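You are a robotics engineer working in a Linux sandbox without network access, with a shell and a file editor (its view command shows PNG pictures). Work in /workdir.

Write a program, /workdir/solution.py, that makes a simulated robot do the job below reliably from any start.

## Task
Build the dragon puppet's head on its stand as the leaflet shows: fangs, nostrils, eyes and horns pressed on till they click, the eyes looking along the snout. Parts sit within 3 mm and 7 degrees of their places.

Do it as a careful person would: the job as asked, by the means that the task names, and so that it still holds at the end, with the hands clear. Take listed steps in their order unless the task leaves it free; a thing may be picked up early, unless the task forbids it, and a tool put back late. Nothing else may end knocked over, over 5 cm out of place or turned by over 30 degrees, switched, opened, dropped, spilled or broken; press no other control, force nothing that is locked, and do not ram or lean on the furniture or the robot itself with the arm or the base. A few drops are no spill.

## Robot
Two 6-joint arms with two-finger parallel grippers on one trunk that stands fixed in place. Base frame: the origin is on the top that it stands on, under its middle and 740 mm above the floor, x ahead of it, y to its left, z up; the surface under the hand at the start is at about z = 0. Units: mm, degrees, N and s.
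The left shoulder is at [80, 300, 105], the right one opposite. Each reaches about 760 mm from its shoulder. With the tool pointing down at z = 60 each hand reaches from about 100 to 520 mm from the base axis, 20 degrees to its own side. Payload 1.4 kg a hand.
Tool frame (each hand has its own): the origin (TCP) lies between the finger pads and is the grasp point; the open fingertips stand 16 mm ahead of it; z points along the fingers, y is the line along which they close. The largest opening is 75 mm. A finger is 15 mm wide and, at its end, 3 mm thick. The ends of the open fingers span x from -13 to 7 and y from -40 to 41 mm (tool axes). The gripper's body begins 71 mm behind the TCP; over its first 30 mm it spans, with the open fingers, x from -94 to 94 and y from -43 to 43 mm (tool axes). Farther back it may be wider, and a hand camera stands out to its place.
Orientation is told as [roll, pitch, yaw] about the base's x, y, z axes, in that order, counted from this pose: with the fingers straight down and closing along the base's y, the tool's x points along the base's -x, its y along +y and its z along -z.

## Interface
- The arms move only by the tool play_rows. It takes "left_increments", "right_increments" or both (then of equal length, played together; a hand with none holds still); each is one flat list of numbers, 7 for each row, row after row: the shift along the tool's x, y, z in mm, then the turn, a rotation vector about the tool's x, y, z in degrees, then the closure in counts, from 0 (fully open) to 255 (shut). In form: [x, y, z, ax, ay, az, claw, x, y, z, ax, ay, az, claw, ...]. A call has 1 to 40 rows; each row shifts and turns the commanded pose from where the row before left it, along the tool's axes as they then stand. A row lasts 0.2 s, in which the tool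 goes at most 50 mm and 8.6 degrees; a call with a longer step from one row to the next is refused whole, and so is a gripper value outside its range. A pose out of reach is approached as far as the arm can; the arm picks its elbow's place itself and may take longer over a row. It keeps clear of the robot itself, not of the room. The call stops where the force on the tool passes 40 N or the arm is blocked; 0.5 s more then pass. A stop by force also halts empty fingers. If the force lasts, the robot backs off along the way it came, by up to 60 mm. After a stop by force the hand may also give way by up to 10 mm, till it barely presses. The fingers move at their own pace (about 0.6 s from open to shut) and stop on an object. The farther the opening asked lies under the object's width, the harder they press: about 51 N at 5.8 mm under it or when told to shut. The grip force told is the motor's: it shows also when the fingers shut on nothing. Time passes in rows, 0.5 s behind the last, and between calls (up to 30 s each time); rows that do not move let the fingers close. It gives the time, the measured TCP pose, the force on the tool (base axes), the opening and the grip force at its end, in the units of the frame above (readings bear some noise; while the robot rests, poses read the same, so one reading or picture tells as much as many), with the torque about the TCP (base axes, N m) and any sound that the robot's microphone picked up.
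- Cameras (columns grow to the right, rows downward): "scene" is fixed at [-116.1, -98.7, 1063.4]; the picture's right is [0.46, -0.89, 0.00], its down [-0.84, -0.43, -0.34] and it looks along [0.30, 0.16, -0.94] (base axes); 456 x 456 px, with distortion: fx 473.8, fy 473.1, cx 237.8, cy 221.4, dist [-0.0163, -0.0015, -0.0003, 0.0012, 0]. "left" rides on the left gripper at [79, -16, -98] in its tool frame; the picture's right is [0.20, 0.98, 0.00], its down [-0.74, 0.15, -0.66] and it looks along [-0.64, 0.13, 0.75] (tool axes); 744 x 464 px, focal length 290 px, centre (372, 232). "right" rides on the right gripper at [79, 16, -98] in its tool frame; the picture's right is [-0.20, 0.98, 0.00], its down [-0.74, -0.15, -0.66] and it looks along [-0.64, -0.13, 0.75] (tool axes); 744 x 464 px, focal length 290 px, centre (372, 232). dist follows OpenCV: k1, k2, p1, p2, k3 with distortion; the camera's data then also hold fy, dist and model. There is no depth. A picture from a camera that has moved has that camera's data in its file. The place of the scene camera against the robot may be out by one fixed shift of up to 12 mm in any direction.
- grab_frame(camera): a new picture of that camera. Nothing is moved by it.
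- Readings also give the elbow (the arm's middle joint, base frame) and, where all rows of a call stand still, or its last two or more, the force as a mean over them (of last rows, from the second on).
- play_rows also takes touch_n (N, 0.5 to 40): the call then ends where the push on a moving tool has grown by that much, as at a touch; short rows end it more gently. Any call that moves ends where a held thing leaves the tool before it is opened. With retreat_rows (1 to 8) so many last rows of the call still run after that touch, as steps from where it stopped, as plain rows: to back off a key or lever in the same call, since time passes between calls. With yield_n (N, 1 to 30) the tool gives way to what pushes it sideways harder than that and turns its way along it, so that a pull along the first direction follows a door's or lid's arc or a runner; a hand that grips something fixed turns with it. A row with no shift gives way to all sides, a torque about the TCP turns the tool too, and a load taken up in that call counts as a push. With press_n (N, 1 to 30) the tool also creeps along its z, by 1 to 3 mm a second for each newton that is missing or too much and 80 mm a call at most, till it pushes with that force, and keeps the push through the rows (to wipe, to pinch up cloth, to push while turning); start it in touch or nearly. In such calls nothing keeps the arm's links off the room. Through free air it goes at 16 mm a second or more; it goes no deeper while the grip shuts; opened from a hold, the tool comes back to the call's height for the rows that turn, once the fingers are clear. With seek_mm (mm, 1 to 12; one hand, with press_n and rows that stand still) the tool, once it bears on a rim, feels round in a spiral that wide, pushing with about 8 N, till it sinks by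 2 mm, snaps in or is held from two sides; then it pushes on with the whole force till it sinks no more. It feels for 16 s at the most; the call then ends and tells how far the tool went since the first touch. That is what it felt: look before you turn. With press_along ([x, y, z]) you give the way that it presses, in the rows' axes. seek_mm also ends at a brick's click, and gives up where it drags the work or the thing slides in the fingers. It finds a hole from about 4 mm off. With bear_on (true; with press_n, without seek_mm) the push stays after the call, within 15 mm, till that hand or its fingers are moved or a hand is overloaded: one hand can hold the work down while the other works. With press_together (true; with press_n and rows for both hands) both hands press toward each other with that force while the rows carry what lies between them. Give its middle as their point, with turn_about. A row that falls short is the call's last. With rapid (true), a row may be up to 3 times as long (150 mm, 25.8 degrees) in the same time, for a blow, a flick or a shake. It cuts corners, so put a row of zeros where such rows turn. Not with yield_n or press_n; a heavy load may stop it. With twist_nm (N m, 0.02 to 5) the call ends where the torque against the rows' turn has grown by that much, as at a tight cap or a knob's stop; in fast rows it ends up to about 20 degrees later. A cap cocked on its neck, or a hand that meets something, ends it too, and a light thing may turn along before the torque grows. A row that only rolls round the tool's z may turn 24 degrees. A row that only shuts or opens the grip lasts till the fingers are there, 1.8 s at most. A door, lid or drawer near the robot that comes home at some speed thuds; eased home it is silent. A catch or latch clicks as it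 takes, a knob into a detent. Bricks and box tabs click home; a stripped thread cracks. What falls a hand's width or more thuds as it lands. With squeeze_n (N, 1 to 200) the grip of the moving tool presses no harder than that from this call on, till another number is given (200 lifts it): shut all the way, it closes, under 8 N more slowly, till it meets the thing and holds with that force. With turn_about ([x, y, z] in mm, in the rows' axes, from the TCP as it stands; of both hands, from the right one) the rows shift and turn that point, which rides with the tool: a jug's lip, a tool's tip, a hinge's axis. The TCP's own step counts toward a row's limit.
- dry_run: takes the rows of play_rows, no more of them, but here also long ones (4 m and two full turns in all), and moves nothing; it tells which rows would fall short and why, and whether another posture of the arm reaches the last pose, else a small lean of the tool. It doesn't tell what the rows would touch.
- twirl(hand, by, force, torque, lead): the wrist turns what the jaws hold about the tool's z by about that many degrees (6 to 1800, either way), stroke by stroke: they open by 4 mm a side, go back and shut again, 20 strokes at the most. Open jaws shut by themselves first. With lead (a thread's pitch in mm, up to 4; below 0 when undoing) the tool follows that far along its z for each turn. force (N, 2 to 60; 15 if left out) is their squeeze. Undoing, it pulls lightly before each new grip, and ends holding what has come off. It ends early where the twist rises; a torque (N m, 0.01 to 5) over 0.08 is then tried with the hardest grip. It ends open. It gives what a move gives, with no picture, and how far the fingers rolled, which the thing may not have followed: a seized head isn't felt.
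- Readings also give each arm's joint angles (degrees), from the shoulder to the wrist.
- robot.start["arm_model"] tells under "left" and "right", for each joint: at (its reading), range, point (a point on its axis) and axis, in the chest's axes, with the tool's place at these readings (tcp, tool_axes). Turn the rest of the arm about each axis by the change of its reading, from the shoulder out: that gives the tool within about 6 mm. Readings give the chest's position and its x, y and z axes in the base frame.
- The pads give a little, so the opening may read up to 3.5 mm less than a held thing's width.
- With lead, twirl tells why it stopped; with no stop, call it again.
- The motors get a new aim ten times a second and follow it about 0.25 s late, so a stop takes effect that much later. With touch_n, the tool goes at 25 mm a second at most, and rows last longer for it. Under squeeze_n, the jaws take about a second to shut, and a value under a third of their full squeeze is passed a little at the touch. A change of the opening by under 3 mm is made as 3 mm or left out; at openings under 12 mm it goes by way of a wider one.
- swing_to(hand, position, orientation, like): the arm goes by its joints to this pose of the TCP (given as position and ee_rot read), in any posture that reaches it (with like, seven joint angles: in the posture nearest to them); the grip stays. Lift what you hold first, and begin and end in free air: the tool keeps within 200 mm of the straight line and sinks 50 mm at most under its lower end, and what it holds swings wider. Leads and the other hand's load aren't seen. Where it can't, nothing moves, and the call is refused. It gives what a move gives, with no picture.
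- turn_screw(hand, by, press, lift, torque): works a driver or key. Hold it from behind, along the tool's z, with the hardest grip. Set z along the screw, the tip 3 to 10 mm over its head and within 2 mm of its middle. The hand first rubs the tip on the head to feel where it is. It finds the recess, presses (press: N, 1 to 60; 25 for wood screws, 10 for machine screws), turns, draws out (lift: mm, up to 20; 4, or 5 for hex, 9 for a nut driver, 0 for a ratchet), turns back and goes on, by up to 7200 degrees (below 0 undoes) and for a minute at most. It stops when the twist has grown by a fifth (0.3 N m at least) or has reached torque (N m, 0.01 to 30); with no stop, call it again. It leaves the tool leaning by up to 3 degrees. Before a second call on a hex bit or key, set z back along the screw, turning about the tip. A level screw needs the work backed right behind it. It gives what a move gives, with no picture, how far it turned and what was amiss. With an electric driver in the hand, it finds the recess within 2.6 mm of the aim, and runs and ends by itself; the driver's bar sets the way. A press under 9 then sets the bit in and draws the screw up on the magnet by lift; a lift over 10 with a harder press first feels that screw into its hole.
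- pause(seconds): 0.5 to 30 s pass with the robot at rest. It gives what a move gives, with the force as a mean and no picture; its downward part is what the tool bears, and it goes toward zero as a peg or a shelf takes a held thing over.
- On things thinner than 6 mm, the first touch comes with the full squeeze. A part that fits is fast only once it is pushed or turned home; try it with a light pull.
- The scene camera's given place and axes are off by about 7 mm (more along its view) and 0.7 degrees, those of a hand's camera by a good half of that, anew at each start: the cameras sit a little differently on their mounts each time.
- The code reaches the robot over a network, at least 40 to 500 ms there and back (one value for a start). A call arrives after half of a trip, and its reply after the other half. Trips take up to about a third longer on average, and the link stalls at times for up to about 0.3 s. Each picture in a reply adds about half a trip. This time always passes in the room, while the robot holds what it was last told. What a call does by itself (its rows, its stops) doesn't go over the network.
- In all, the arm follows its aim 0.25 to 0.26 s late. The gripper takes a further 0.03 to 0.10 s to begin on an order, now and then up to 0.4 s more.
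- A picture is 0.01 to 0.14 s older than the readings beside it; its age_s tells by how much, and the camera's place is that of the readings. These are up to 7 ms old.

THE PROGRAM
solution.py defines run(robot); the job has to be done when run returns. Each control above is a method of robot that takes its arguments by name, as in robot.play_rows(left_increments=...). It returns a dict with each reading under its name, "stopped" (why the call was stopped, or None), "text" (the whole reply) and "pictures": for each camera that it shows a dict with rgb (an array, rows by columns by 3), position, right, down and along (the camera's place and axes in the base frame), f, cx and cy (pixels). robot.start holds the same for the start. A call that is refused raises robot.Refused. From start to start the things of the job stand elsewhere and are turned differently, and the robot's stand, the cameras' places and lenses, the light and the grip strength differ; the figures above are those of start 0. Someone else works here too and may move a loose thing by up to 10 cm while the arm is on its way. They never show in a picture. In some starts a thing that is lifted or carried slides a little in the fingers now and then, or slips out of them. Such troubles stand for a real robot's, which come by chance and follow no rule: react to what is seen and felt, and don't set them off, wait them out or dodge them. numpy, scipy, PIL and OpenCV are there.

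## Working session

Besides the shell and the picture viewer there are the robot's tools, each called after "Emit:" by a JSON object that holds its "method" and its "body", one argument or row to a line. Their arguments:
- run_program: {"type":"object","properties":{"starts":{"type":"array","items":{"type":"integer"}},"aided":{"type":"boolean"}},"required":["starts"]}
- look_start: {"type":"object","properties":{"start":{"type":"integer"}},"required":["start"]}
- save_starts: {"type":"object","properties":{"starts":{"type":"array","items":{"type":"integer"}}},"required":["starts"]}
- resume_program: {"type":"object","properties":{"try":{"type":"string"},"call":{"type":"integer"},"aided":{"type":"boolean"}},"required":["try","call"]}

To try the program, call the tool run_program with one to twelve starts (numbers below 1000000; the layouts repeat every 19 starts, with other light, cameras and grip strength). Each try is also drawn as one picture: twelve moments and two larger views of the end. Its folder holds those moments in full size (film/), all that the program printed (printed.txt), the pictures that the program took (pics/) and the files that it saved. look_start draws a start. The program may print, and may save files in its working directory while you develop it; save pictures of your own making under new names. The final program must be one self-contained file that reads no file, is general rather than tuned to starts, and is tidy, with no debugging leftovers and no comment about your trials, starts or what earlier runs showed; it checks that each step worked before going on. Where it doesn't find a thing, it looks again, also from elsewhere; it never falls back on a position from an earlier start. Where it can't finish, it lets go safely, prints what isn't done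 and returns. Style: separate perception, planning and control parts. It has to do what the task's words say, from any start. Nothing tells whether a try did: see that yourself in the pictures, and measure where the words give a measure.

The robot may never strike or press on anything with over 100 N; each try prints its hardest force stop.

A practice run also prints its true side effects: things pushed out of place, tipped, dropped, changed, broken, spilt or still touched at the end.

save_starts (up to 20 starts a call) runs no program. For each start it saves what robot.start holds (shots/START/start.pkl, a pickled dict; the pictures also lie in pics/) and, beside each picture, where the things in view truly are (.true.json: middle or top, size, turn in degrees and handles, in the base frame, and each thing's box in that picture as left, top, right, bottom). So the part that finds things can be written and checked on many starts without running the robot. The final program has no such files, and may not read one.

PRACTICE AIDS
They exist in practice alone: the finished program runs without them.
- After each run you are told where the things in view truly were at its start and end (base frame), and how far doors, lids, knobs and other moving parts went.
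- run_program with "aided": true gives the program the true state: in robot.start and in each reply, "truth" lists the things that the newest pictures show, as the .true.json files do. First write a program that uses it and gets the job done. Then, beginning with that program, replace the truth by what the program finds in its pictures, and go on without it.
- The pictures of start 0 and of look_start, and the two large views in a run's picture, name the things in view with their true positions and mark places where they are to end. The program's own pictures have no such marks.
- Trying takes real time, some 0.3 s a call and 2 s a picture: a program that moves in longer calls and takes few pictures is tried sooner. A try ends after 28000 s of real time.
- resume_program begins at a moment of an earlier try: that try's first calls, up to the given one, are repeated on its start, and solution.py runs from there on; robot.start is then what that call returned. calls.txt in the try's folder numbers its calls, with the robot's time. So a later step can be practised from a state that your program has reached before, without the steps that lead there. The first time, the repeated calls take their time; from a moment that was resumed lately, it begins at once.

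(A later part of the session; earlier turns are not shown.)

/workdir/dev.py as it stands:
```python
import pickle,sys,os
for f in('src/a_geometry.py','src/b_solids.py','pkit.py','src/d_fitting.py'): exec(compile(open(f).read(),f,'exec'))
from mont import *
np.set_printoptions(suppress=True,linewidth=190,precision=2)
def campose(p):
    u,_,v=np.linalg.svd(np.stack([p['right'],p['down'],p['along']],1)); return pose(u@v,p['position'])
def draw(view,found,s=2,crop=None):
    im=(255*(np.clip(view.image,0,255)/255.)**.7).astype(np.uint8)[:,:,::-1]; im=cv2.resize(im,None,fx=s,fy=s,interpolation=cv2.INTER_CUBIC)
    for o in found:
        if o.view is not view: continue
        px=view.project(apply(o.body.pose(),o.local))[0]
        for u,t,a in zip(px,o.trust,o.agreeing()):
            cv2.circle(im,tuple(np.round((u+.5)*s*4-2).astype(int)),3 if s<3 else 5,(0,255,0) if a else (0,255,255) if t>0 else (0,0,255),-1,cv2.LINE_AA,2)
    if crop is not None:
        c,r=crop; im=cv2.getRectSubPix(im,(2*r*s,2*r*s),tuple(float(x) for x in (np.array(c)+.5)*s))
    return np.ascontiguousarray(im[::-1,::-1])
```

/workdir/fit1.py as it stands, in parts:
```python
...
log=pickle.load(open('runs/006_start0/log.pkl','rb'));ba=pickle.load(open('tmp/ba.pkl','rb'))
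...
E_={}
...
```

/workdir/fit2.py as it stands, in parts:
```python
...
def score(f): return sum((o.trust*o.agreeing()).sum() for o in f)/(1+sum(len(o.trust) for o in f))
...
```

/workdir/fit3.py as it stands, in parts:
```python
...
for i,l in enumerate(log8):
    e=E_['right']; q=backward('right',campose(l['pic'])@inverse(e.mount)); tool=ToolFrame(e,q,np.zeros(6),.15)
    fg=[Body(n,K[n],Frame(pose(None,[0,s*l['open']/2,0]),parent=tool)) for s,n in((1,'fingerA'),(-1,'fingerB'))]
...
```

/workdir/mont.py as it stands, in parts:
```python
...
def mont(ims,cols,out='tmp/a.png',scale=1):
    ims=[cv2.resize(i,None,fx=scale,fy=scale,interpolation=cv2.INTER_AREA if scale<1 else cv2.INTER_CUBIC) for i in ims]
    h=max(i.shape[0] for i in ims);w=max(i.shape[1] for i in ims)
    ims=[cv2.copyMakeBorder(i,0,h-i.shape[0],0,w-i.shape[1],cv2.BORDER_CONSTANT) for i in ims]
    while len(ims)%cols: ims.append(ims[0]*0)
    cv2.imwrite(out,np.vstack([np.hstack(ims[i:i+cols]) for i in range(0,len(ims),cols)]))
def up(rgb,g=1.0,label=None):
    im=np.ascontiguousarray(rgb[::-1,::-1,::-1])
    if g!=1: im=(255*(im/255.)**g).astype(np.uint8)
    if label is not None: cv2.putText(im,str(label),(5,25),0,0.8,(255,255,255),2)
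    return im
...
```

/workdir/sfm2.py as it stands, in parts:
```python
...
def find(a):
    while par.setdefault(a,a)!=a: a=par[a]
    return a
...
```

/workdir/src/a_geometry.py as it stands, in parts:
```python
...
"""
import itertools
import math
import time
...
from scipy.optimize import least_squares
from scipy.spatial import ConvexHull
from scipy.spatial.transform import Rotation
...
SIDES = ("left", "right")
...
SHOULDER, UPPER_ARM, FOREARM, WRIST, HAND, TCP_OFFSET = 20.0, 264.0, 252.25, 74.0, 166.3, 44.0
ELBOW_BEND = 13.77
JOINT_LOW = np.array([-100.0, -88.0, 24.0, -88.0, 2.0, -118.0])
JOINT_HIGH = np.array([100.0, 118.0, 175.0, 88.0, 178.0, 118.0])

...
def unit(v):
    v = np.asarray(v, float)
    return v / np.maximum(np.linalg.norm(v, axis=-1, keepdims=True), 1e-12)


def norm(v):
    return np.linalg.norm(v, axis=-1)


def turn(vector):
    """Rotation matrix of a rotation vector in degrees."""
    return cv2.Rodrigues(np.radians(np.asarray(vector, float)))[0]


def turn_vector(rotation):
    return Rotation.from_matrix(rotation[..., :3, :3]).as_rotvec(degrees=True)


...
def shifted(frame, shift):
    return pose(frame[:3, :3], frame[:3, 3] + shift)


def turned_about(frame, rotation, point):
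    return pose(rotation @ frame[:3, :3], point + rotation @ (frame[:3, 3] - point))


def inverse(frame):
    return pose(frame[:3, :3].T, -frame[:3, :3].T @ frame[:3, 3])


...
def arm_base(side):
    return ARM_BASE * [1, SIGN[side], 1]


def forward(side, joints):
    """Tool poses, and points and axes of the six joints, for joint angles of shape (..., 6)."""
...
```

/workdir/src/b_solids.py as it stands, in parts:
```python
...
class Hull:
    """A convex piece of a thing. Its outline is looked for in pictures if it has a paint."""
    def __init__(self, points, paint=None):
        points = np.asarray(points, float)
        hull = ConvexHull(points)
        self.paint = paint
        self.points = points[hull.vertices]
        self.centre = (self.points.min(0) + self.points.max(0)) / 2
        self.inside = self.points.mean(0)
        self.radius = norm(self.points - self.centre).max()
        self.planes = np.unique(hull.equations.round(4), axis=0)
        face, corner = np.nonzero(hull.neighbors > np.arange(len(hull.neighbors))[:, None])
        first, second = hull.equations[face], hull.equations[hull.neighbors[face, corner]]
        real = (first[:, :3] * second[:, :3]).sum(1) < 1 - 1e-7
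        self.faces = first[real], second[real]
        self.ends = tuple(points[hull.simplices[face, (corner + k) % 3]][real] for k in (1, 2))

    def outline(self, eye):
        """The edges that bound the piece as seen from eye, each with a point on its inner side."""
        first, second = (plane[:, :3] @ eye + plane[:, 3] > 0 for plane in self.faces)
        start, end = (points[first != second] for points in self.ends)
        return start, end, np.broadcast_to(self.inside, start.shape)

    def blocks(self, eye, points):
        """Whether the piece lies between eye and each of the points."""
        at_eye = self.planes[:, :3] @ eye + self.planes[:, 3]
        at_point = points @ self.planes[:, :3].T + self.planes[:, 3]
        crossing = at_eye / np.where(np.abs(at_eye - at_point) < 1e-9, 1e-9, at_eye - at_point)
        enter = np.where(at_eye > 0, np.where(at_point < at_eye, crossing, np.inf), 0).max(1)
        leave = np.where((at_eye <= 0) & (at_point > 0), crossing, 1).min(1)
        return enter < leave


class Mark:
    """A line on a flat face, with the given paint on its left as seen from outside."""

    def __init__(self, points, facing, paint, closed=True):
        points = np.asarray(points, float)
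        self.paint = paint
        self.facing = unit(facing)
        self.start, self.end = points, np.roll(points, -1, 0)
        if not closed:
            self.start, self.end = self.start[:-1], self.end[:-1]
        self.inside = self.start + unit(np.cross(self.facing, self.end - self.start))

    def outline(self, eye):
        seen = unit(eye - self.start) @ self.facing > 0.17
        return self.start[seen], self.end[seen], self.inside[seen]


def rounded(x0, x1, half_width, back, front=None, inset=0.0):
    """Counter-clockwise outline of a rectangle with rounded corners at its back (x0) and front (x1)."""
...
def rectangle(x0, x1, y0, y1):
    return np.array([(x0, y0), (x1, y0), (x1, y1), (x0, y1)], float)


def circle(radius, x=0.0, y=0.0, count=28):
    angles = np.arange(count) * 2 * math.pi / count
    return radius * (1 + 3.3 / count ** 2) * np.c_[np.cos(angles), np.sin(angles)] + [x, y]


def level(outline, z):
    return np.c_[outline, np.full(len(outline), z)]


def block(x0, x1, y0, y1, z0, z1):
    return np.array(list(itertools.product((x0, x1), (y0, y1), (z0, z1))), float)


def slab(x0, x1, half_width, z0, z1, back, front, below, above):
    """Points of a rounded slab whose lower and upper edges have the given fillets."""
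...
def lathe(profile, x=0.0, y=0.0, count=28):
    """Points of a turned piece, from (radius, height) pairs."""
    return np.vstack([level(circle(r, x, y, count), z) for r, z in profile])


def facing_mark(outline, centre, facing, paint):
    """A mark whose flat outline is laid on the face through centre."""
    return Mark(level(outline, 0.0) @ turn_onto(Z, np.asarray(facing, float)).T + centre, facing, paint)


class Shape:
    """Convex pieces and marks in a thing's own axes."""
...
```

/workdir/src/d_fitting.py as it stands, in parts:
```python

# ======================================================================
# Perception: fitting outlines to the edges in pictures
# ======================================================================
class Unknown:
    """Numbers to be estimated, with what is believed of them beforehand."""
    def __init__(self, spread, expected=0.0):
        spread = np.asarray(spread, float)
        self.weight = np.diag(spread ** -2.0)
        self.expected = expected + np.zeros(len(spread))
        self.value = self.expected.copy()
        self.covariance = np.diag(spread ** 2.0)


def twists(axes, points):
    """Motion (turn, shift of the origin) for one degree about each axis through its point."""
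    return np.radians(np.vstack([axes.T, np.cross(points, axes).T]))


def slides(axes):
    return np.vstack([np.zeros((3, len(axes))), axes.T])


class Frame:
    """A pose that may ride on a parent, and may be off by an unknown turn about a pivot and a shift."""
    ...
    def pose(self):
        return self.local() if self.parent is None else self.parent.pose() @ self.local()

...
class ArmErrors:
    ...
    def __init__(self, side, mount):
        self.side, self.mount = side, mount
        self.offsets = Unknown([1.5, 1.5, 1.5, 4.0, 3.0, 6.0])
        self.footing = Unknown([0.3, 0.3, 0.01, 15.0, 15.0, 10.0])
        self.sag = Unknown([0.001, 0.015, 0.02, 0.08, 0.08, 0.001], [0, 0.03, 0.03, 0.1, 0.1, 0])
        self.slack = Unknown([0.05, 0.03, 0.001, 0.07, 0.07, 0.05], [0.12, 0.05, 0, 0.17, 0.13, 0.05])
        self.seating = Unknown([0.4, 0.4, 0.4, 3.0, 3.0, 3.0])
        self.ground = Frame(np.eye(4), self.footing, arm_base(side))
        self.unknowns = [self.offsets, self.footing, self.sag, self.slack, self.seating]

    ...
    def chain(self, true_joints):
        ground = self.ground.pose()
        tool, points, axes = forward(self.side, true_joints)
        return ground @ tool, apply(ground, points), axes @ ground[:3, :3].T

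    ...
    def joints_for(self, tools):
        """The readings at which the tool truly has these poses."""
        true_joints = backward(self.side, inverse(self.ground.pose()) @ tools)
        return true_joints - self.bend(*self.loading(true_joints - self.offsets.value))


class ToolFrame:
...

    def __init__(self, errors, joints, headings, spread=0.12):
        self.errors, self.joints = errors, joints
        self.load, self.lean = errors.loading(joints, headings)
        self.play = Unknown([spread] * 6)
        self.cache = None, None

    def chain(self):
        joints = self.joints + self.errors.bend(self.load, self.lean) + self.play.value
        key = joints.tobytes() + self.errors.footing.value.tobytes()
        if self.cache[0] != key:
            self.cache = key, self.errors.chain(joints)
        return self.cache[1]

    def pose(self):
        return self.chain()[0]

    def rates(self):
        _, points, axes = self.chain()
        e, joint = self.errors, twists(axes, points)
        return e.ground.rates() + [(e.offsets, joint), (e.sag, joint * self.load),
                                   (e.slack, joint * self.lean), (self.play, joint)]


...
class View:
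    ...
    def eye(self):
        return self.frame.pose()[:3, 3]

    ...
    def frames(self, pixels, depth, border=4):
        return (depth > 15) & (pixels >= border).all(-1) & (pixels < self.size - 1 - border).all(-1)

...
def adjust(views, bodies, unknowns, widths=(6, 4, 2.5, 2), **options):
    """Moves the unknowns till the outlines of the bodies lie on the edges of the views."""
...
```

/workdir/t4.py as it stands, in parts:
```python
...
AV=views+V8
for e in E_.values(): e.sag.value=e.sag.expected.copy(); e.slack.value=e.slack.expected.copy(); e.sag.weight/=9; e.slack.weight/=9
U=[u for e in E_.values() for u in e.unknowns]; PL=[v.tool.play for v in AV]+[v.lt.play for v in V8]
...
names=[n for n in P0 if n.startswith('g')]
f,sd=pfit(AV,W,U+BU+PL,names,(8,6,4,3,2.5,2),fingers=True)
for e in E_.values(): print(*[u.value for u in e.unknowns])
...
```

View /workdir/tmp/a.png

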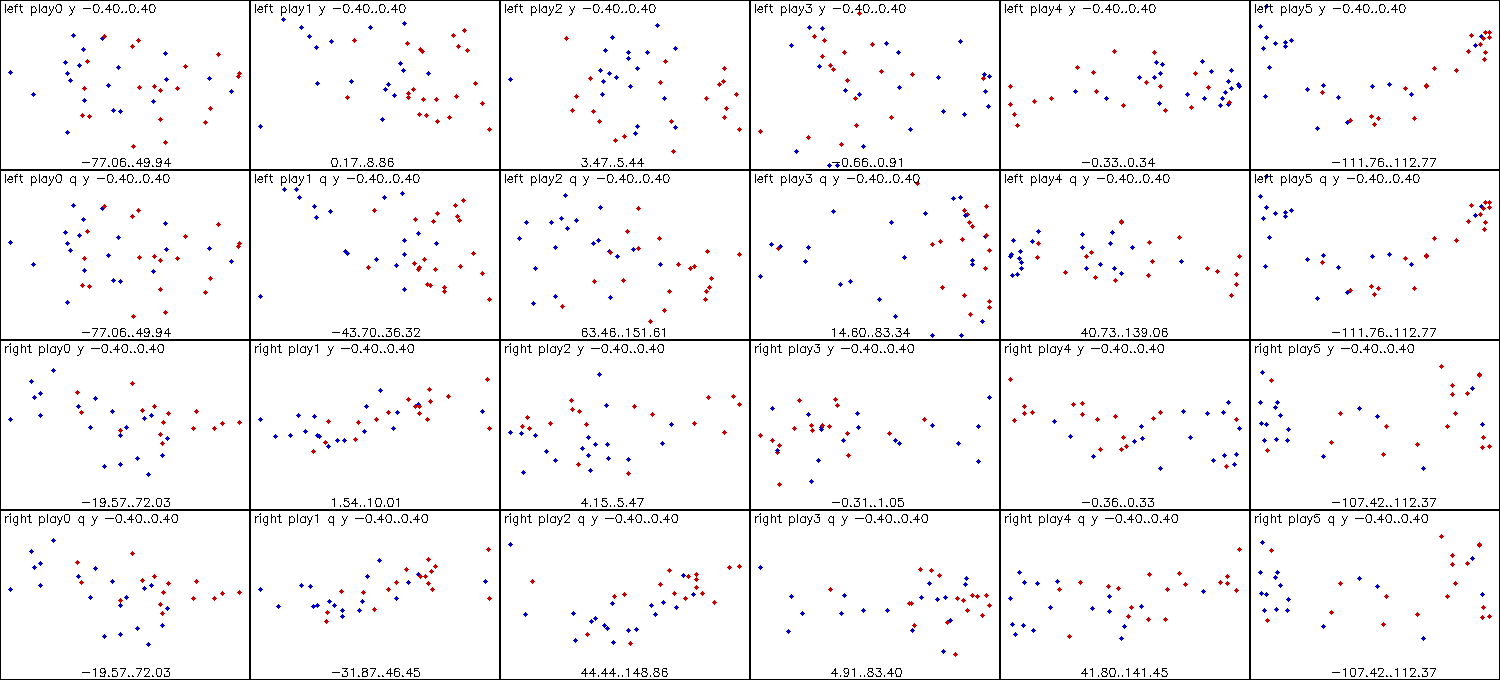

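```bash
cd /workdir && cat > an2.py <<'E'
exec(open('fit2.py').read())
M=[]
for v in views:
    if log[v.i]['tag']=='fing': continue
    u=Unknown([1,1,1,5,5,5]); v.frame=Frame(v.frame.pose(),u); f=adjust([v],W,[u],(4,3,2,2))
    M.append(dict(side=log[v.i]['side'],q=v.tool.joints,hd=v.hd,T=v.frame.pose(),C=u.covariance,s=score(f),load=v.tool.load))
pickle.dump((M,{s:E_[s].mount for s in SIDES}),open('tmp/free.pkl','wb'))
print(np.median([np.sqrt(np.diag(m['C'])) for m in M],0))
E
python3 an2.py; cat > an3.py <<'E'
exec(open('dev.py').read())
M,MT=pickle.load(open('tmp/free.pkl','rb'))
def model(side,ms,x,opts):
    global UPPER_ARM,FOREARM,WRIST,SHOULDER
    q=np.array([m['q'] for m in ms]);ld=np.array([m['load'] for m in ms]);hd=np.array([m['hd'] for m in ms])
    lean=np.tanh(ld/.25-hd*np.array([3.0, 1.0, 0.0, 0.2, 0.2, 2.0]))
    qt=q+x['off']+x['sag']*ld+x['slack']*lean+x['gain']*(q-q.mean(0))/100
    old=UPPER_ARM,FOREARM,WRIST,SHOULDER; UPPER_ARM,FOREARM,WRIST,SHOULDER=np.array(old)+x['len']
    T,pts,ax=forward(side,qt); UPPER_ARM,FOREARM,WRIST,SHOULDER=old
    G=shifted(turned_about(np.eye(4),turn(np.r_[x['tilt'],0]),arm_base(side)),x['foot'])
    C=G@T@shifted(turned_about(MT[side],turn(x['seat'][:3]),MT[side][:3,3]),x['seat'][3:])
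    return C,pts,ax
base=dict(off=[5]*6,foot=[30]*3,seat=[1,1,1,6,6,6])
extra=dict(slack=[.2]*6,sag=[.001,.1,.1,.4,.4,.001],tilt=[1,1],len=[3]*4,gain=[1]*6)
size={**base,**extra}
for side in SIDES:
  ms=[m for m in M if m['side']==side]
  for opts in([],['slack'],['slack','sag'],['slack','sag','tilt'],['slack','sag','len'],['slack','sag','tilt','len'],['slack','sag','tilt','len','gain']):
    keys=list(base)+opts; pr=np.concatenate([size[k] for k in keys])
    def un(z):
        x={k:np.zeros(len(size[k])) for k in size}; i=0
        for k in keys: x[k]=z[i:i+len(size[k])]; i+=len(size[k])
        return x
    def err(z):
        C,pts,ax=model(side,ms,un(z),opts); T=np.array([m['T'] for m in ms])
        return np.c_[turn_vector(T[:,:3,:3]@C[:,:3,:3].transpose(0,2,1)),T[:,:3,3]-C[:,:3,3]],C,pts,ax
    _,C,pts,ax=err(np.zeros(len(pr))); Wh=[]
    for m,c,p,a in zip(ms,C,pts,ax):
        J=np.vstack([a.T,np.radians(np.cross(a,c[:3,3]-p)).T]); Wh.append(np.linalg.inv(np.linalg.cholesky(m['C']*2+.05**2*J@J.T)))
    Wh=np.array(Wh)
    r=least_squares(lambda z:np.r_[np.einsum('nij,nj->ni',Wh,err(z)[0]).ravel(),z/pr],np.zeros(len(pr)),loss='soft_l1')
    print(side,opts,'cost',round(r.cost,1),np.median(np.abs(err(r.x)[0]),0)*1.48)
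    if len(opts)in(2,5): print('    ',{k:v.round(2).tolist() for k,v in un(r.x).items() if k in keys})
E
python3 an3.py
```

```text
[0.03 0.04 0.02 0.11 0.11 0.12]
left [] cost 584.3 [0.52 0.41 0.21 0.55 1.01 1.43]
left ['slack'] cost 534.8 [0.6  0.26 0.19 0.54 0.59 1.35]
left ['slack', 'sag'] cost 530.6 [0.56 0.28 0.19 0.5  0.53 1.58]
     {'off': [-0.31, -0.35, 0.45, 3.62, -1.13, 3.65], 'foot': [15.58, 2.56, -6.15], 'seat': [-0.3, -0.04, -0.27, -4.58, 3.24, -1.55], 'slack': [0.12, 0.03, 0.0, 0.18, -0.19, 0.03], 'sag': [-0.0, 0.02, -0.09, -0.02, 0.35, -0.0]}
left ['slack', 'sag', 'tilt'] cost 89.9 [0.05 0.06 0.07 0.28 0.49 0.28]
left ['slack', 'sag', 'len'] cost 517.4 [0.44 0.29 0.18 0.59 0.7  1.61]
left ['slack', 'sag', 'tilt', 'len'] cost 84.0 [0.05 0.06 0.08 0.24 0.5  0.24]
left ['slack', 'sag', 'tilt', 'len', 'gain'] cost 81.8 [0.06 0.06 0.07 0.22 0.47 0.25]
     {'off': [-0.31, 0.44, 0.38, 3.34, -0.71, 3.64], 'foot': [16.96, 1.78, -3.77], 'seat': [-0.33, -0.06, -0.27, -4.04, 3.26, -0.01], 'slack': [0.1, 0.02, 0.0, 0.21, 0.23, 0.02], 'sag': [0.0, 0.02, 0.02, 0.24, 0.45, 0.0], 'tilt': [-0.39, -1.12], 'len': [-0.28, -0.44, -0.04, 0.09], 'gain': [0.07, 0.4, -0.09, -0.17, 0.15, 0.02]}
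right [] cost 310.1 [0.2  0.15 0.22 0.71 0.94 1.43]
right ['slack'] cost 274.4 [0.23 0.19 0.17 0.42 0.64 1.34]
right ['slack', 'sag'] cost 235.3 [0.24 0.14 0.2  0.44 0.66 0.99]
     {'off': [-0.21, -0.88, -0.67, 5.0, -0.17, -6.66], 'foot': [18.16, 5.3, -9.69], 'seat': [-0.18, 0.34, -0.08, -1.36, -1.51, -0.87], 'slack': [0.07, -0.0, -0.0, 0.18, -0.03, 0.02], 'sag': [0.0, 0.11, 0.03, 0.17, 0.12, -0.0]}
right ['slack', 'sag', 'tilt'] cost 99.0 [0.04 0.07 0.07 0.35 0.38 0.32]
right ['slack', 'sag', 'len'] cost 230.9 [0.23 0.13 0.19 0.47 0.53 1.2 ]
right ['slack', 'sag', 'tilt', 'len'] cost 94.2 [0.04 0.07 0.07 0.34 0.37 0.29]
right ['slack', 'sag', 'tilt', 'len', 'gain'] cost 90.7 [0.04 0.08 0.07 0.34 0.41 0.26]
     {'off': [-0.28, -0.24, -0.16, 4.69, -0.58, -6.68], 'foot': [18.89, 4.86, -6.83], 'seat': [-0.21, 0.22, -0.09, -1.26, -1.34, -0.16], 'slack': [0.11, -0.0, -0.0, 0.22, 0.18, 0.02], 'sag': [-0.0, 0.09, -0.02, 0.3, 0.1, 0.0], 'tilt': [-0.19, -0.74], 'len': [-1.57, -1.92, -0.02, 1.82], 'gain': [0.05, 0.26, 0.6, 0.06, -0.16, -0.0]}
```

```bash
cd /workdir && python3 - <<'E'
s=open('src/d_fitting.py').read()
s=s.replace("Unknown([0.3, 0.3, 0.01, 15.0, 15.0, 10.0])","Unknown([1.0, 1.0, 0.01, 15.0, 15.0, 10.0])")
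s=s.replace("Unknown([0.001, 0.015, 0.02, 0.08, 0.08, 0.001], [0, 0.03, 0.03, 0.1, 0.1, 0])","Unknown([0.001, 0.02, 0.02, 0.08, 0.08, 0.001], [0, 0.04, 0.03, 0.25, 0.25, 0])")
s=s.replace("[0.12, 0.05, 0, 0.17, 0.13, 0.05]","[0.11, 0.02, 0, 0.21, 0.2, 0.02]").replace("spread=0.12","spread=0.08")
open('src/d_fitting.py','w').write(s)
s=open('fit1.py').read(); s=s.replace("hd,.25)","hd,.08)"); open('fit1.py','w').write(s)
s=open('fit3.py').read(); s=s.replace("np.zeros(6),.15)","np.zeros(6),.12)"); open('fit3.py','w').write(s)
E
sed -i 's/e.sag.weight\/=9; e.slack.weight\/=9//; s/names=\[n for n in P0 if n.startswith(.g.)\]/names=list(P0)/; s/(8,6,4,3,2.5,2),fingers/(4,3,2.5,2,2),fingers/' t4.py && time python3 t4.py 2>&1 | tail
```

```text
score 0.63 rms 0.345
[-0.36  0.17  0.45  3.35 -0.73  3.82] [-0.33 -1.08  0.   16.59  2.15 -4.83] [0.   0.05 0.01 0.33 0.2  0.  ] [0.12 0.02 0.   0.13 0.2  0.02] [-0.19 -0.04 -0.1  -4.54  2.26 -0.75]
[-0.25  0.03 -0.33  4.5  -0.59 -6.75] [-0.23 -0.69 -0.   18.37  4.22 -7.23] [0.   0.05 0.04 0.14 0.29 0.  ] [ 0.12  0.02 -0.    0.2   0.17  0.03] [-0.22  0.27  0.02 -1.34 -1.03 -0.23]
st_l=99.9 st_w=44.9 st_h=14.2 st_r=15.2 st_f=2.2 po_x=60.0 po_r=13.9 po_h=55.3 sp_r=3.9 sp_h=65.0 j_x0=-120.0 j_x1=119.9 j_w=26.1 j_h=18.3 j_rb=8.6 j_rf=18.2 j_f=3.3 j_fb=3.9 jb_x0=-120.0 jb_x1=7.6 jb_w=25.9 jb_z0=15.8 jb_h=38.2 jb_r=5.9 jb_f=0.8 pk_x1=111.7 pk_w=22.5 pk_r=14.1 po0=-111.8 po1=-78.4 po_w=15.3 h_x=-95.3 h_z=28.2 h_r=3.2 f_x0=55.7 f_x1=95.7 f_y=16.5 t_x0=27.7 t_x1=82.7 peg_r=2.4 f_h=5.6 t_h=7.6 s_x0=-124.2 s_x1=18.4 s_w=28.0 s_z0=18.1 s_h=57.1 s_r=8.5 s_f=4.4 s_fb=2.8 n_x1=123.8 n_w=25.2 n_z0=17.2 n_h=39.0 n_r=19.1 n_f=2.2 np_x=105.6 np_y=12.5 np_h=7.0 e_x=-0.3 e_y=15.0 e_h=6.8 hp_x=-39.3 hp_y=16.9 hp_h=6.8 cs0=29.3? cs1=90.3? cs_w=2.1 es0=-84.8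 es1=-63.8 es_y=18.0 es_w=2.2 fs_x=-111.3 fs_l=18.2 fs_w=2.2 fa_r0=6.0 fa_r1=6.0 fa_z1=9.0 fa_r2=4.4 fa_z2=13.1 fa_r3=1.2 fa_h=17.9 ey_n=9.5 ey_r=11.9 ey_z=14.6 ir_r=7.0 ir_x=8.5 ir_z=17.5 pu_r=4.1 pu_x=11.4 no_r0=7.5 no_r1=7.9 no_z1=3.8? no_r2=7.9 no_z2=8.8 no_r3=5.9 no_h=12.0 no_d=3.7 ho_r0=8.0 ho_r1=8.0 ho_z1=15.6? ho_r2=5.9 ho_z2=30.5? ho_r3=1.5 ho_h=51.8 pi_r=7.9 pi_h=15.7 pi_s=2.5 pi_l=62.5 to_l=61.7 to_w=7.9 to_h=9.1 to_r=7.4? to_f=0.6 to_a=-48.3 to_b=6.7 to_hr=2.7 cr_w=28.0 cr_s=21.7 cr_tx=18.7 cr_t=32.7 cr_vx=9.3 cr_v=21.7 cr_h=37.6 ea_w0=9.3? ea_z0=8.2? ea_w1=13.9 ea_z1=23.9 ea_w2=9.0 ea_z2=37.7 ea_h=47.7 fr_r=58.2 fr_z=13.2 fr_v=46.3 fr_t=17.9? fr_tz=11.8 m_x0=203.1 m_x1=496.5 m_y0=-331.5 m_y1=521.8 ra_x0=395.3 ra_x1=479.7 ra_y0=-294.7 ra_y1=-95.2 ra_h=20.9 g0a=-4.9 g0b=6.6 g0t=2.6 g0i=-0.2 g1a=-33.4 g1b=6.7 g1t=8.2 g1i=0.6 g_z=13.7
[0.11 0.09 0.1  0.13 0.08 0.09]
real	0m29.958s
user	0m33.307s
sys	0m0.510s
```

```bash
cd /workdir
python3 - <<'E'
s=open('src/a_geometry.py').read()
i=s.find('# ======================================================================\n# The kit')
print(i)
E
tail -5 src/a_geometry.py; head -8 src/b_solids.py
cat >> src/a_geometry.py <<'E'


def frames_along(z, towards):
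    """Rotations with the given z axes whose x axes lie as near as can be to towards."""
    z = unit(z)
    y = unit(np.cross(z, towards))
    return np.stack([np.cross(y, z), y, np.broadcast_to(z, y.shape)], -1)


def poses(rotations, positions):
    out = np.zeros(np.broadcast_shapes(rotations.shape[:-2], np.shape(positions)[:-1]) + (4, 4))
    out[..., :3, :3], out[..., :3, 3], out[..., 3, 3] = rotations, positions, 1
    return out


def moved_by(frames, shifts):
    return poses(frames[..., :3, :3], frames[..., :3, 3] + shifts)


def turns_about(axis, angles):
    return Rotation.from_rotvec(np.asarray(angles, float)[:, None] * axis, degrees=True).as_matrix()
E
python3 - <<'E'
s=open('/workdir/src/b_solids.py').read()
s=s.replace('''        self.ends = tuple(points[hull.simplices[face, (corner + k) % 3]][real] for k in (1, 2))
''','''        self.ends = tuple(points[hull.simplices[face, (corner + k) % 3]][real] for k in (1, 2))
        self.triangles = points[hull.simplices]
        self.half = np.ptp(self.points, axis=0) / 2
        diagonal = np.abs(self.points - self.centre)[:, :2].sum(1).max()
        self.rounding = min((self.half[:2].sum() - diagonal) / (2 - math.sqrt(2)), self.half[:2].min())
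''')
s=s.replace('''        return enter < leave

''','''        return enter < leave

    def skin(self, spacing):
        """Points spread over the piece, its corners and edges first."""
        count = int(norm(self.triangles - np.roll(self.triangles, 1, 1)).max() / spacing * 2) + 2
        shares = np.array([(i, j, count - i - j) for i in range(count + 1) for j in range(count + 1 - i)]) / count
        points = np.einsum("sk,tkd->tsd", shares, self.triangles).reshape(-1, 3)
        points = points[np.argsort(-norm((points - self.centre) / self.half))]
        tree, open_, kept = cKDTree(points), np.ones(len(points), bool), []
        while open_.any():
            kept.append(points[open_.argmax()])
            open_[tree.query_ball_point(kept[-1], 0.8 * spacing)] = False
        return np.array(kept)

''')
s+='''
    @functools.cache
    def balls(self, spacing, radius):
        """The surface as a cloud of balls: x, y, z, radius."""
        return level(np.vstack([hull.skin(spacing) for hull in self.hulls]), radius)
'''
open('/workdir/src/b_solids.py','w').write(s)
s=open('/workdir/src/a_geometry.py').read()
s=s.replace("import itertools\n","import functools\nimport itertools\n").replace("import ConvexHull","import ConvexHull, cKDTree")
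s=s.replace("JOINT_LOW = np.array([-100.0, -88.0, 24.0, -88.0, 2.0, -118.0])","JOINT_LOW = np.array([-100.0, -88.0, 24.0, -88.0, 10.0, -118.0])").replace("88.0, 178.0, 118.0]","88.0, 170.0, 118.0]")
open('/workdir/src/a_geometry.py','w').write(s)
s=open('/workdir/src/d_fitting.py').read()
s=s.replace('''        self.seating = Unknown([0.4, 0.4, 0.4, 3.0, 3.0, 3.0])
''','''        self.flange = Unknown([0.7, 0.7, 0.7])
        self.seating = Unknown([0.4, 0.4, 0.4, 3.0, 3.0, 3.0])
''').replace("self.slack, self.seating]","self.slack, self.flange, self.seating]")
s=s.replace("return ground @ tool, apply","return ground @ tool @ pose(None, self.flange.value), apply")
s=s.replace("inverse(self.ground.pose()) @ tools)","inverse(self.ground.pose()) @ tools @ pose(None, -self.flange.value))")
s=s.replace("key = joints.tobytes() + self.errors.footing.value.tobytes()","key = np.r_[joints, self.errors.footing.value, self.errors.flange.value].tobytes()")
s=s.replace('''        _, points, axes = self.chain()
        e, joint''','''        tool, points, axes = self.chain()
        e, joint''').replace('''(e.offsets, joint), (e.sag, joint * self.load),
                                   (e.slack, joint * self.lean), (self.play, joint)]''','''(e.offsets, joint), (e.sag, joint * self.load), (e.slack, joint * self.lean),
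                                   (e.flange, slides(tool[:3, :3].T)), (self.play, joint)]''')
s=s.replace('''        self.covariance = np.diag(spread ** 2.0)
''','''        self.covariance = np.diag(spread ** 2.0)

    def hold(self, loosening):
        """Takes the estimate as the belief from now on, less sure by the given spread."""
        self.expected = self.value.copy()
        self.weight = np.linalg.inv(self.covariance + np.diag(np.square(loosening)))
''')
open('/workdir/src/d_fitting.py','w').write(s)
E
cat > src/c_kit.py <<'E'


# Paints: redness, blueness, slant of their scatter, its spread along and across, darkest, brightest.
PAINTS = {
    "black": (0.10, -0.08, -45, 0.15, 0.10, 4, 75),
    "blue": (-0.15, 0.25, -60, 0.12, 0.06, 12, 160),
    "green": (-0.38, -0.60, 45, 0.20, 0.10, 15, 255),
    "iris": (0.30, -1.30, 90, 0.40, 0.12, 30, 255),
    "lime": (-0.12, -0.90, 80, 0.30, 0.10, 20, 255),
    "olive": (-0.02, -0.85, 90, 0.25, 0.08, 25, 255),
    "orange": (0.65, -0.80, -50, 0.20, 0.12, 25, 255),
    "peg": (0.26, -0.45, -55, 0.15, 0.10, 30, 255),
    "pink": (0.60, 0.00, 0, 0.15, 0.08, 30, 255),
    "purple": (0.35, 0.60, 60, 0.20, 0.12, 15, 255),
    "red": (1.00, -0.05, 0, 0.30, 0.12, 20, 255),
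    "slate": (0.05, -0.03, 0, 0.08, 0.08, 15, 110),
    "steel": (0.05, -0.05, -50, 0.12, 0.06, 40, 255),
    "white": (0.06, -0.10, -55, 0.09, 0.04, 45, 255),
    "wood": (0.26, -0.42, -55, 0.12, 0.06, 30, 255),
    "yellow": (0.20, -1.00, 90, 0.25, 0.10, 20, 255),
}

MAT_TOP, MAT_HALF = 9.0, np.array([146.7, 426.6])
POST_TOP, JAW_FLOOR, JAW_TOP, SNOUT_TOP, SKULL_TOP = 55.3, 18.3, 38.2, 39.0, 57.1
FANG_PEGS = [(x, y) for y in (-16.5, 16.5) for x in (55.6, 95.6)]
TONGUE_PEGS = [(27.7, 0.0), (82.7, 0.0)]
NOSTRIL_PEGS = [(105.6, -12.5), (105.6, 12.5)]
EYE_PEGS = [(-0.3, -15.0), (-0.3, 15.0)]
HORN_PEGS = [(-39.3, -17.0), (-39.3, 17.0)]


def pegs(places, floor, height):
    profile = [(2.4, floor), (2.4, floor + height - 0.8), (1.8, floor + height)]
    return [Hull(lathe(profile, x, y, 16), "peg") for x, y in places]


def hole(outline, z, paint):
    return Mark(level(outline[::-1], z), Z, paint)


def mirrored(half):
    return half + [(-x, z) for x, z in half[-2::-1]]


def plate(half, paint, cores):
    """An upright 4 mm plate, from one half of its outline and the convex pieces that fill it."""
    x, z = np.array(mirrored(half), float).T
    faces = [Mark(np.c_[-s * x, np.full(len(x), 2.0 * s), z], s * Y, paint, closed=False) for s in (1, -1)]
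    return Shape([Hull([(x, y, z) for x, z in mirrored(core) for y in (-2, 2)]) for core in cores], faces)


def stand_shape():
    posts = [Hull(lathe([(13.9, 14.2), (13.9, POST_TOP)], x), "wood") for x in (-60, 60)]
    pins = [Hull(lathe([(3.9, POST_TOP), (3.9, 64), (3.1, 65)], x), "steel") for x in (-60, 60)]
    return Shape([Hull(slab(-99.9, 99.9, 44.9, 0, 14.2, 15.2, 15.2, 2.2, 2.2), "slate")] + posts + pins)


def jaw_shape():
    hulls = [Hull(slab(-120, 119.9, 26.0, 0, JAW_FLOOR, 8.5, 18.2, 3.9, 3.3), "olive"),
             Hull(slab(-120, 7.6, 25.9, 15.8, JAW_TOP, 5.9, 5.9, 0.3, 0.8), "green")]
    mouth = level(np.roll(rounded(0, 111.7, 22.5, 1, 14.1), -14, 0), JAW_FLOOR)[6:-6]
    marks = [Mark(mouth, Z, "pink", closed=False), hole(rectangle(-111.8, -78.4, -15.3, 15.3), JAW_TOP, "green")]
    marks += [facing_mark(circle(3.2, count=16)[::-1], [-95.2, s * 25.9, 28.2], s * Y, "green") for s in (1, -1)]
    return Shape(hulls + pegs(FANG_PEGS, JAW_FLOOR, 5.6) + pegs(TONGUE_PEGS, JAW_FLOOR, 7.6), marks)


def skull_shape():
    hulls = [Hull(slab(-124.2, 18.4, 28.0, 17.6, SKULL_TOP, 8.5, 8.5, 3.2, 4.4), "green"),
             Hull(slab(0, 123.8, 25.2, 17.2, SNOUT_TOP, 4, 19.1, 2.8, 2.2), "green"),
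             Hull([(x, y, z) for x, z in ((14, 39), (28, 39), (16, 56)) for y in (-19, 19)]),
             Hull(block(-116.3, -83.7, -14.9, 14.9, 0, 18), "green")]
    hulls += pegs(NOSTRIL_PEGS, SNOUT_TOP, 7.0) + pegs(EYE_PEGS + HORN_PEGS, SKULL_TOP, 6.8)
    slots = [rectangle(-113.5, -109.1, -18.2, 18.2)] + [rectangle(-84.8, -63.8, y - 2.2, y + 2.2) for y in (-18, 18)]
    marks = [hole(rectangle(31.3, 88.3, -2.1, 2.1), SNOUT_TOP, "green")] + [hole(s, SKULL_TOP, "green") for s in slots]
    return Shape(hulls, marks)


def eye_shape():
    ball = [(11.9 * math.sin(a), 14.6 - 11.9 * math.cos(a)) for a in np.radians(np.linspace(45, 175, 12))]
    gaze = turn(-15 * Y) @ X
    marks = [facing_mark(circle(7.0), 14.6 * Z + 9.6 * gaze, gaze, "iris"),
             facing_mark(circle(4.1)[::-1], 14.6 * Z + 11.7 * gaze, gaze, "iris")]
    return Shape([Hull(lathe(ball), "white"), Hull(lathe([(9.5, 0), (9.5, 7)]), "white")], marks)


def frill_shape():
    spikes = [((46.3, 58.2)[k % 2] * math.cos(k * math.pi / 14), 13.2 + (46.3, 58.2)[k % 2] * math.sin(k * math.pi / 14))
              for k in range(1, 8)]
    return plate([(17.9, 0), (17.9, 11.8)] + spikes, "red",
                 [[(17, 0), (17, 20), (0, 21)], [(17, 13), (54, 26), (43, 48), (24, 63), (0, 68)]])


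def finger_shape(s):
    tip = np.vstack([block(-4.9, 6.6, -0.2 * s, 2.6 * s, 13.7, 13.7), block(-33.4, 6.7, 0.6 * s, 8.2 * s, -18, -18)])
    middle = np.vstack([block(-36, 8.5, -0.5 * s, 10 * s, -16, -16), block(-60, 8.5, -0.5 * s, 20 * s, -41, -41)])
    root = np.vstack([block(-60, 8.5, 0, 20 * s, -41, -41), block(-94, 8.5, -2 * s, 28 * s, -52, -71)])
    return Shape([Hull(tip, "black"), Hull(middle), Hull(root)])


EAR_OUTLINE = [(10, 0), (10, 9), (13.9, 23.9), (9, 37.7), (0, 47.7)]
SHAPES = {
    "table": Shape([Hull(block(-400, 1000, -1200, 1200, -100, 0))]),
    "mat": Shape([Hull(block(-MAT_HALF[0] - 3, MAT_HALF[0] + 3, -MAT_HALF[1] - 3, MAT_HALF[1] + 3, -9, -0.1))],
                 [Mark(level(rectangle(-MAT_HALF[0], MAT_HALF[0], -MAT_HALF[1], MAT_HALF[1]), 0.0), Z, "blue")]),
    "stand": stand_shape(),
    "rack": Shape([Hull(block(-99.8, 99.8, -42.2, 42.2, 0, 11.9), "wood")]),
    "jaw": jaw_shape(),
    "skull": skull_shape(),
    "tongue": Shape([Hull(slab(-61.7, 61.7, 7.9, 0, 9.1, 2, 7.4, 0.6, 0.6), "red")],
                    [hole(circle(2.7, x, count=16), 9.1, "red") for x in (-48.3, 6.7)]),
    "fang": Shape([Hull(lathe([(6, 0), (6, 9), (4.4, 13.1), (1.2, 17.9)]), "white")]),
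    "pin": Shape([Hull(lathe([(7.9, 46.8), (7.9, 61.7), (7.1, 62.5)]), "yellow"),
                  Hull(lathe([(1.5, 0), (2.5, 1.5), (2.5, 46.8)]), "yellow")]),
    "crest": plate([(28, 0), (28, 21.7), (18.7, 32.7), (9.3, 21.7), (0, 37.6)], "orange",
                   [[(27.5, 0), (27.5, 21), (0, 21.5)], [(5, 20), (0, 36)]]),
    "nostril": Shape([Hull(lathe([(7.5, 0), (7.9, 3.8), (7.9, 8.8), (5.9, 12)]), "lime")],
                     [hole(circle(3.7), 12.0, "lime")]),
    "eye": eye_shape(),
    "ear": plate(EAR_OUTLINE, "purple", [[(0.95 * x, 0.98 * z) for x, z in EAR_OUTLINE]]),
    "horn": Shape([Hull(lathe([(8, 0), (8, 15.6), (5.9, 30.5), (1.5, 51.8)]), "yellow")]),
    "frill": frill_shape(),
}

FINGERS = {s: finger_shape(s) for s in (1, -1)}
PALM = Shape([Hull(block(-94, 7, -44, 44, -88, -68)), Hull(lathe([(30, -150), (30, -88)], -TCP_OFFSET, count=12)),
              Hull(block(-93, -70, -20, 20, -112, -88))])
CAMERA_BOX = {side: Shape([Hull(block(72, 101, y - 14, y + 14, -124, -95)), Hull(block(-15, 75, -17, 17, -126, -112))])
              for side, y in (("left", -16), ("right", 16))}
LINKS = [Shape([Hull(lathe([(radius, -radius), (radius, length + radius)], count=10))])
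         for radius, length in ((50, UPPER_ARM), (42, FOREARM), (48, WRIST))]
MAST = Shape([Hull(lathe([(65, 0), (65, 1000)], count=12))])
PEDESTAL = Shape([Hull(lathe([(62, 0), (62, 150)], count=12)), Hull(block(-45, 45, -105, 105, 0, 22))])
FINGERTIP = 15.4
E
cat > v.py <<'E'
import pickle,numpy as np,cv2
from mont import *
log=pickle.load(open('runs/006_start0/log.pkl','rb'))
mont([up(log[i]['pic']['rgb'],.7,i) for i in (1,10,29,30,78,79,66,60)],2)
E
python3 v.py
```

```text
-1
    total = 0
    for mass, centre, joints_before in masses:
        torque = (np.cross(centre[..., None, :] - points, -Z) * axes).sum(-1)
        total = total + mass * 9.81e-3 * torque * (np.arange(6) < joints_before)
    return total


# ======================================================================
# The kit's shapes
# ======================================================================

class Hull:
    """A convex piece of a thing. Its outline is looked for in pictures if it has a paint."""
```

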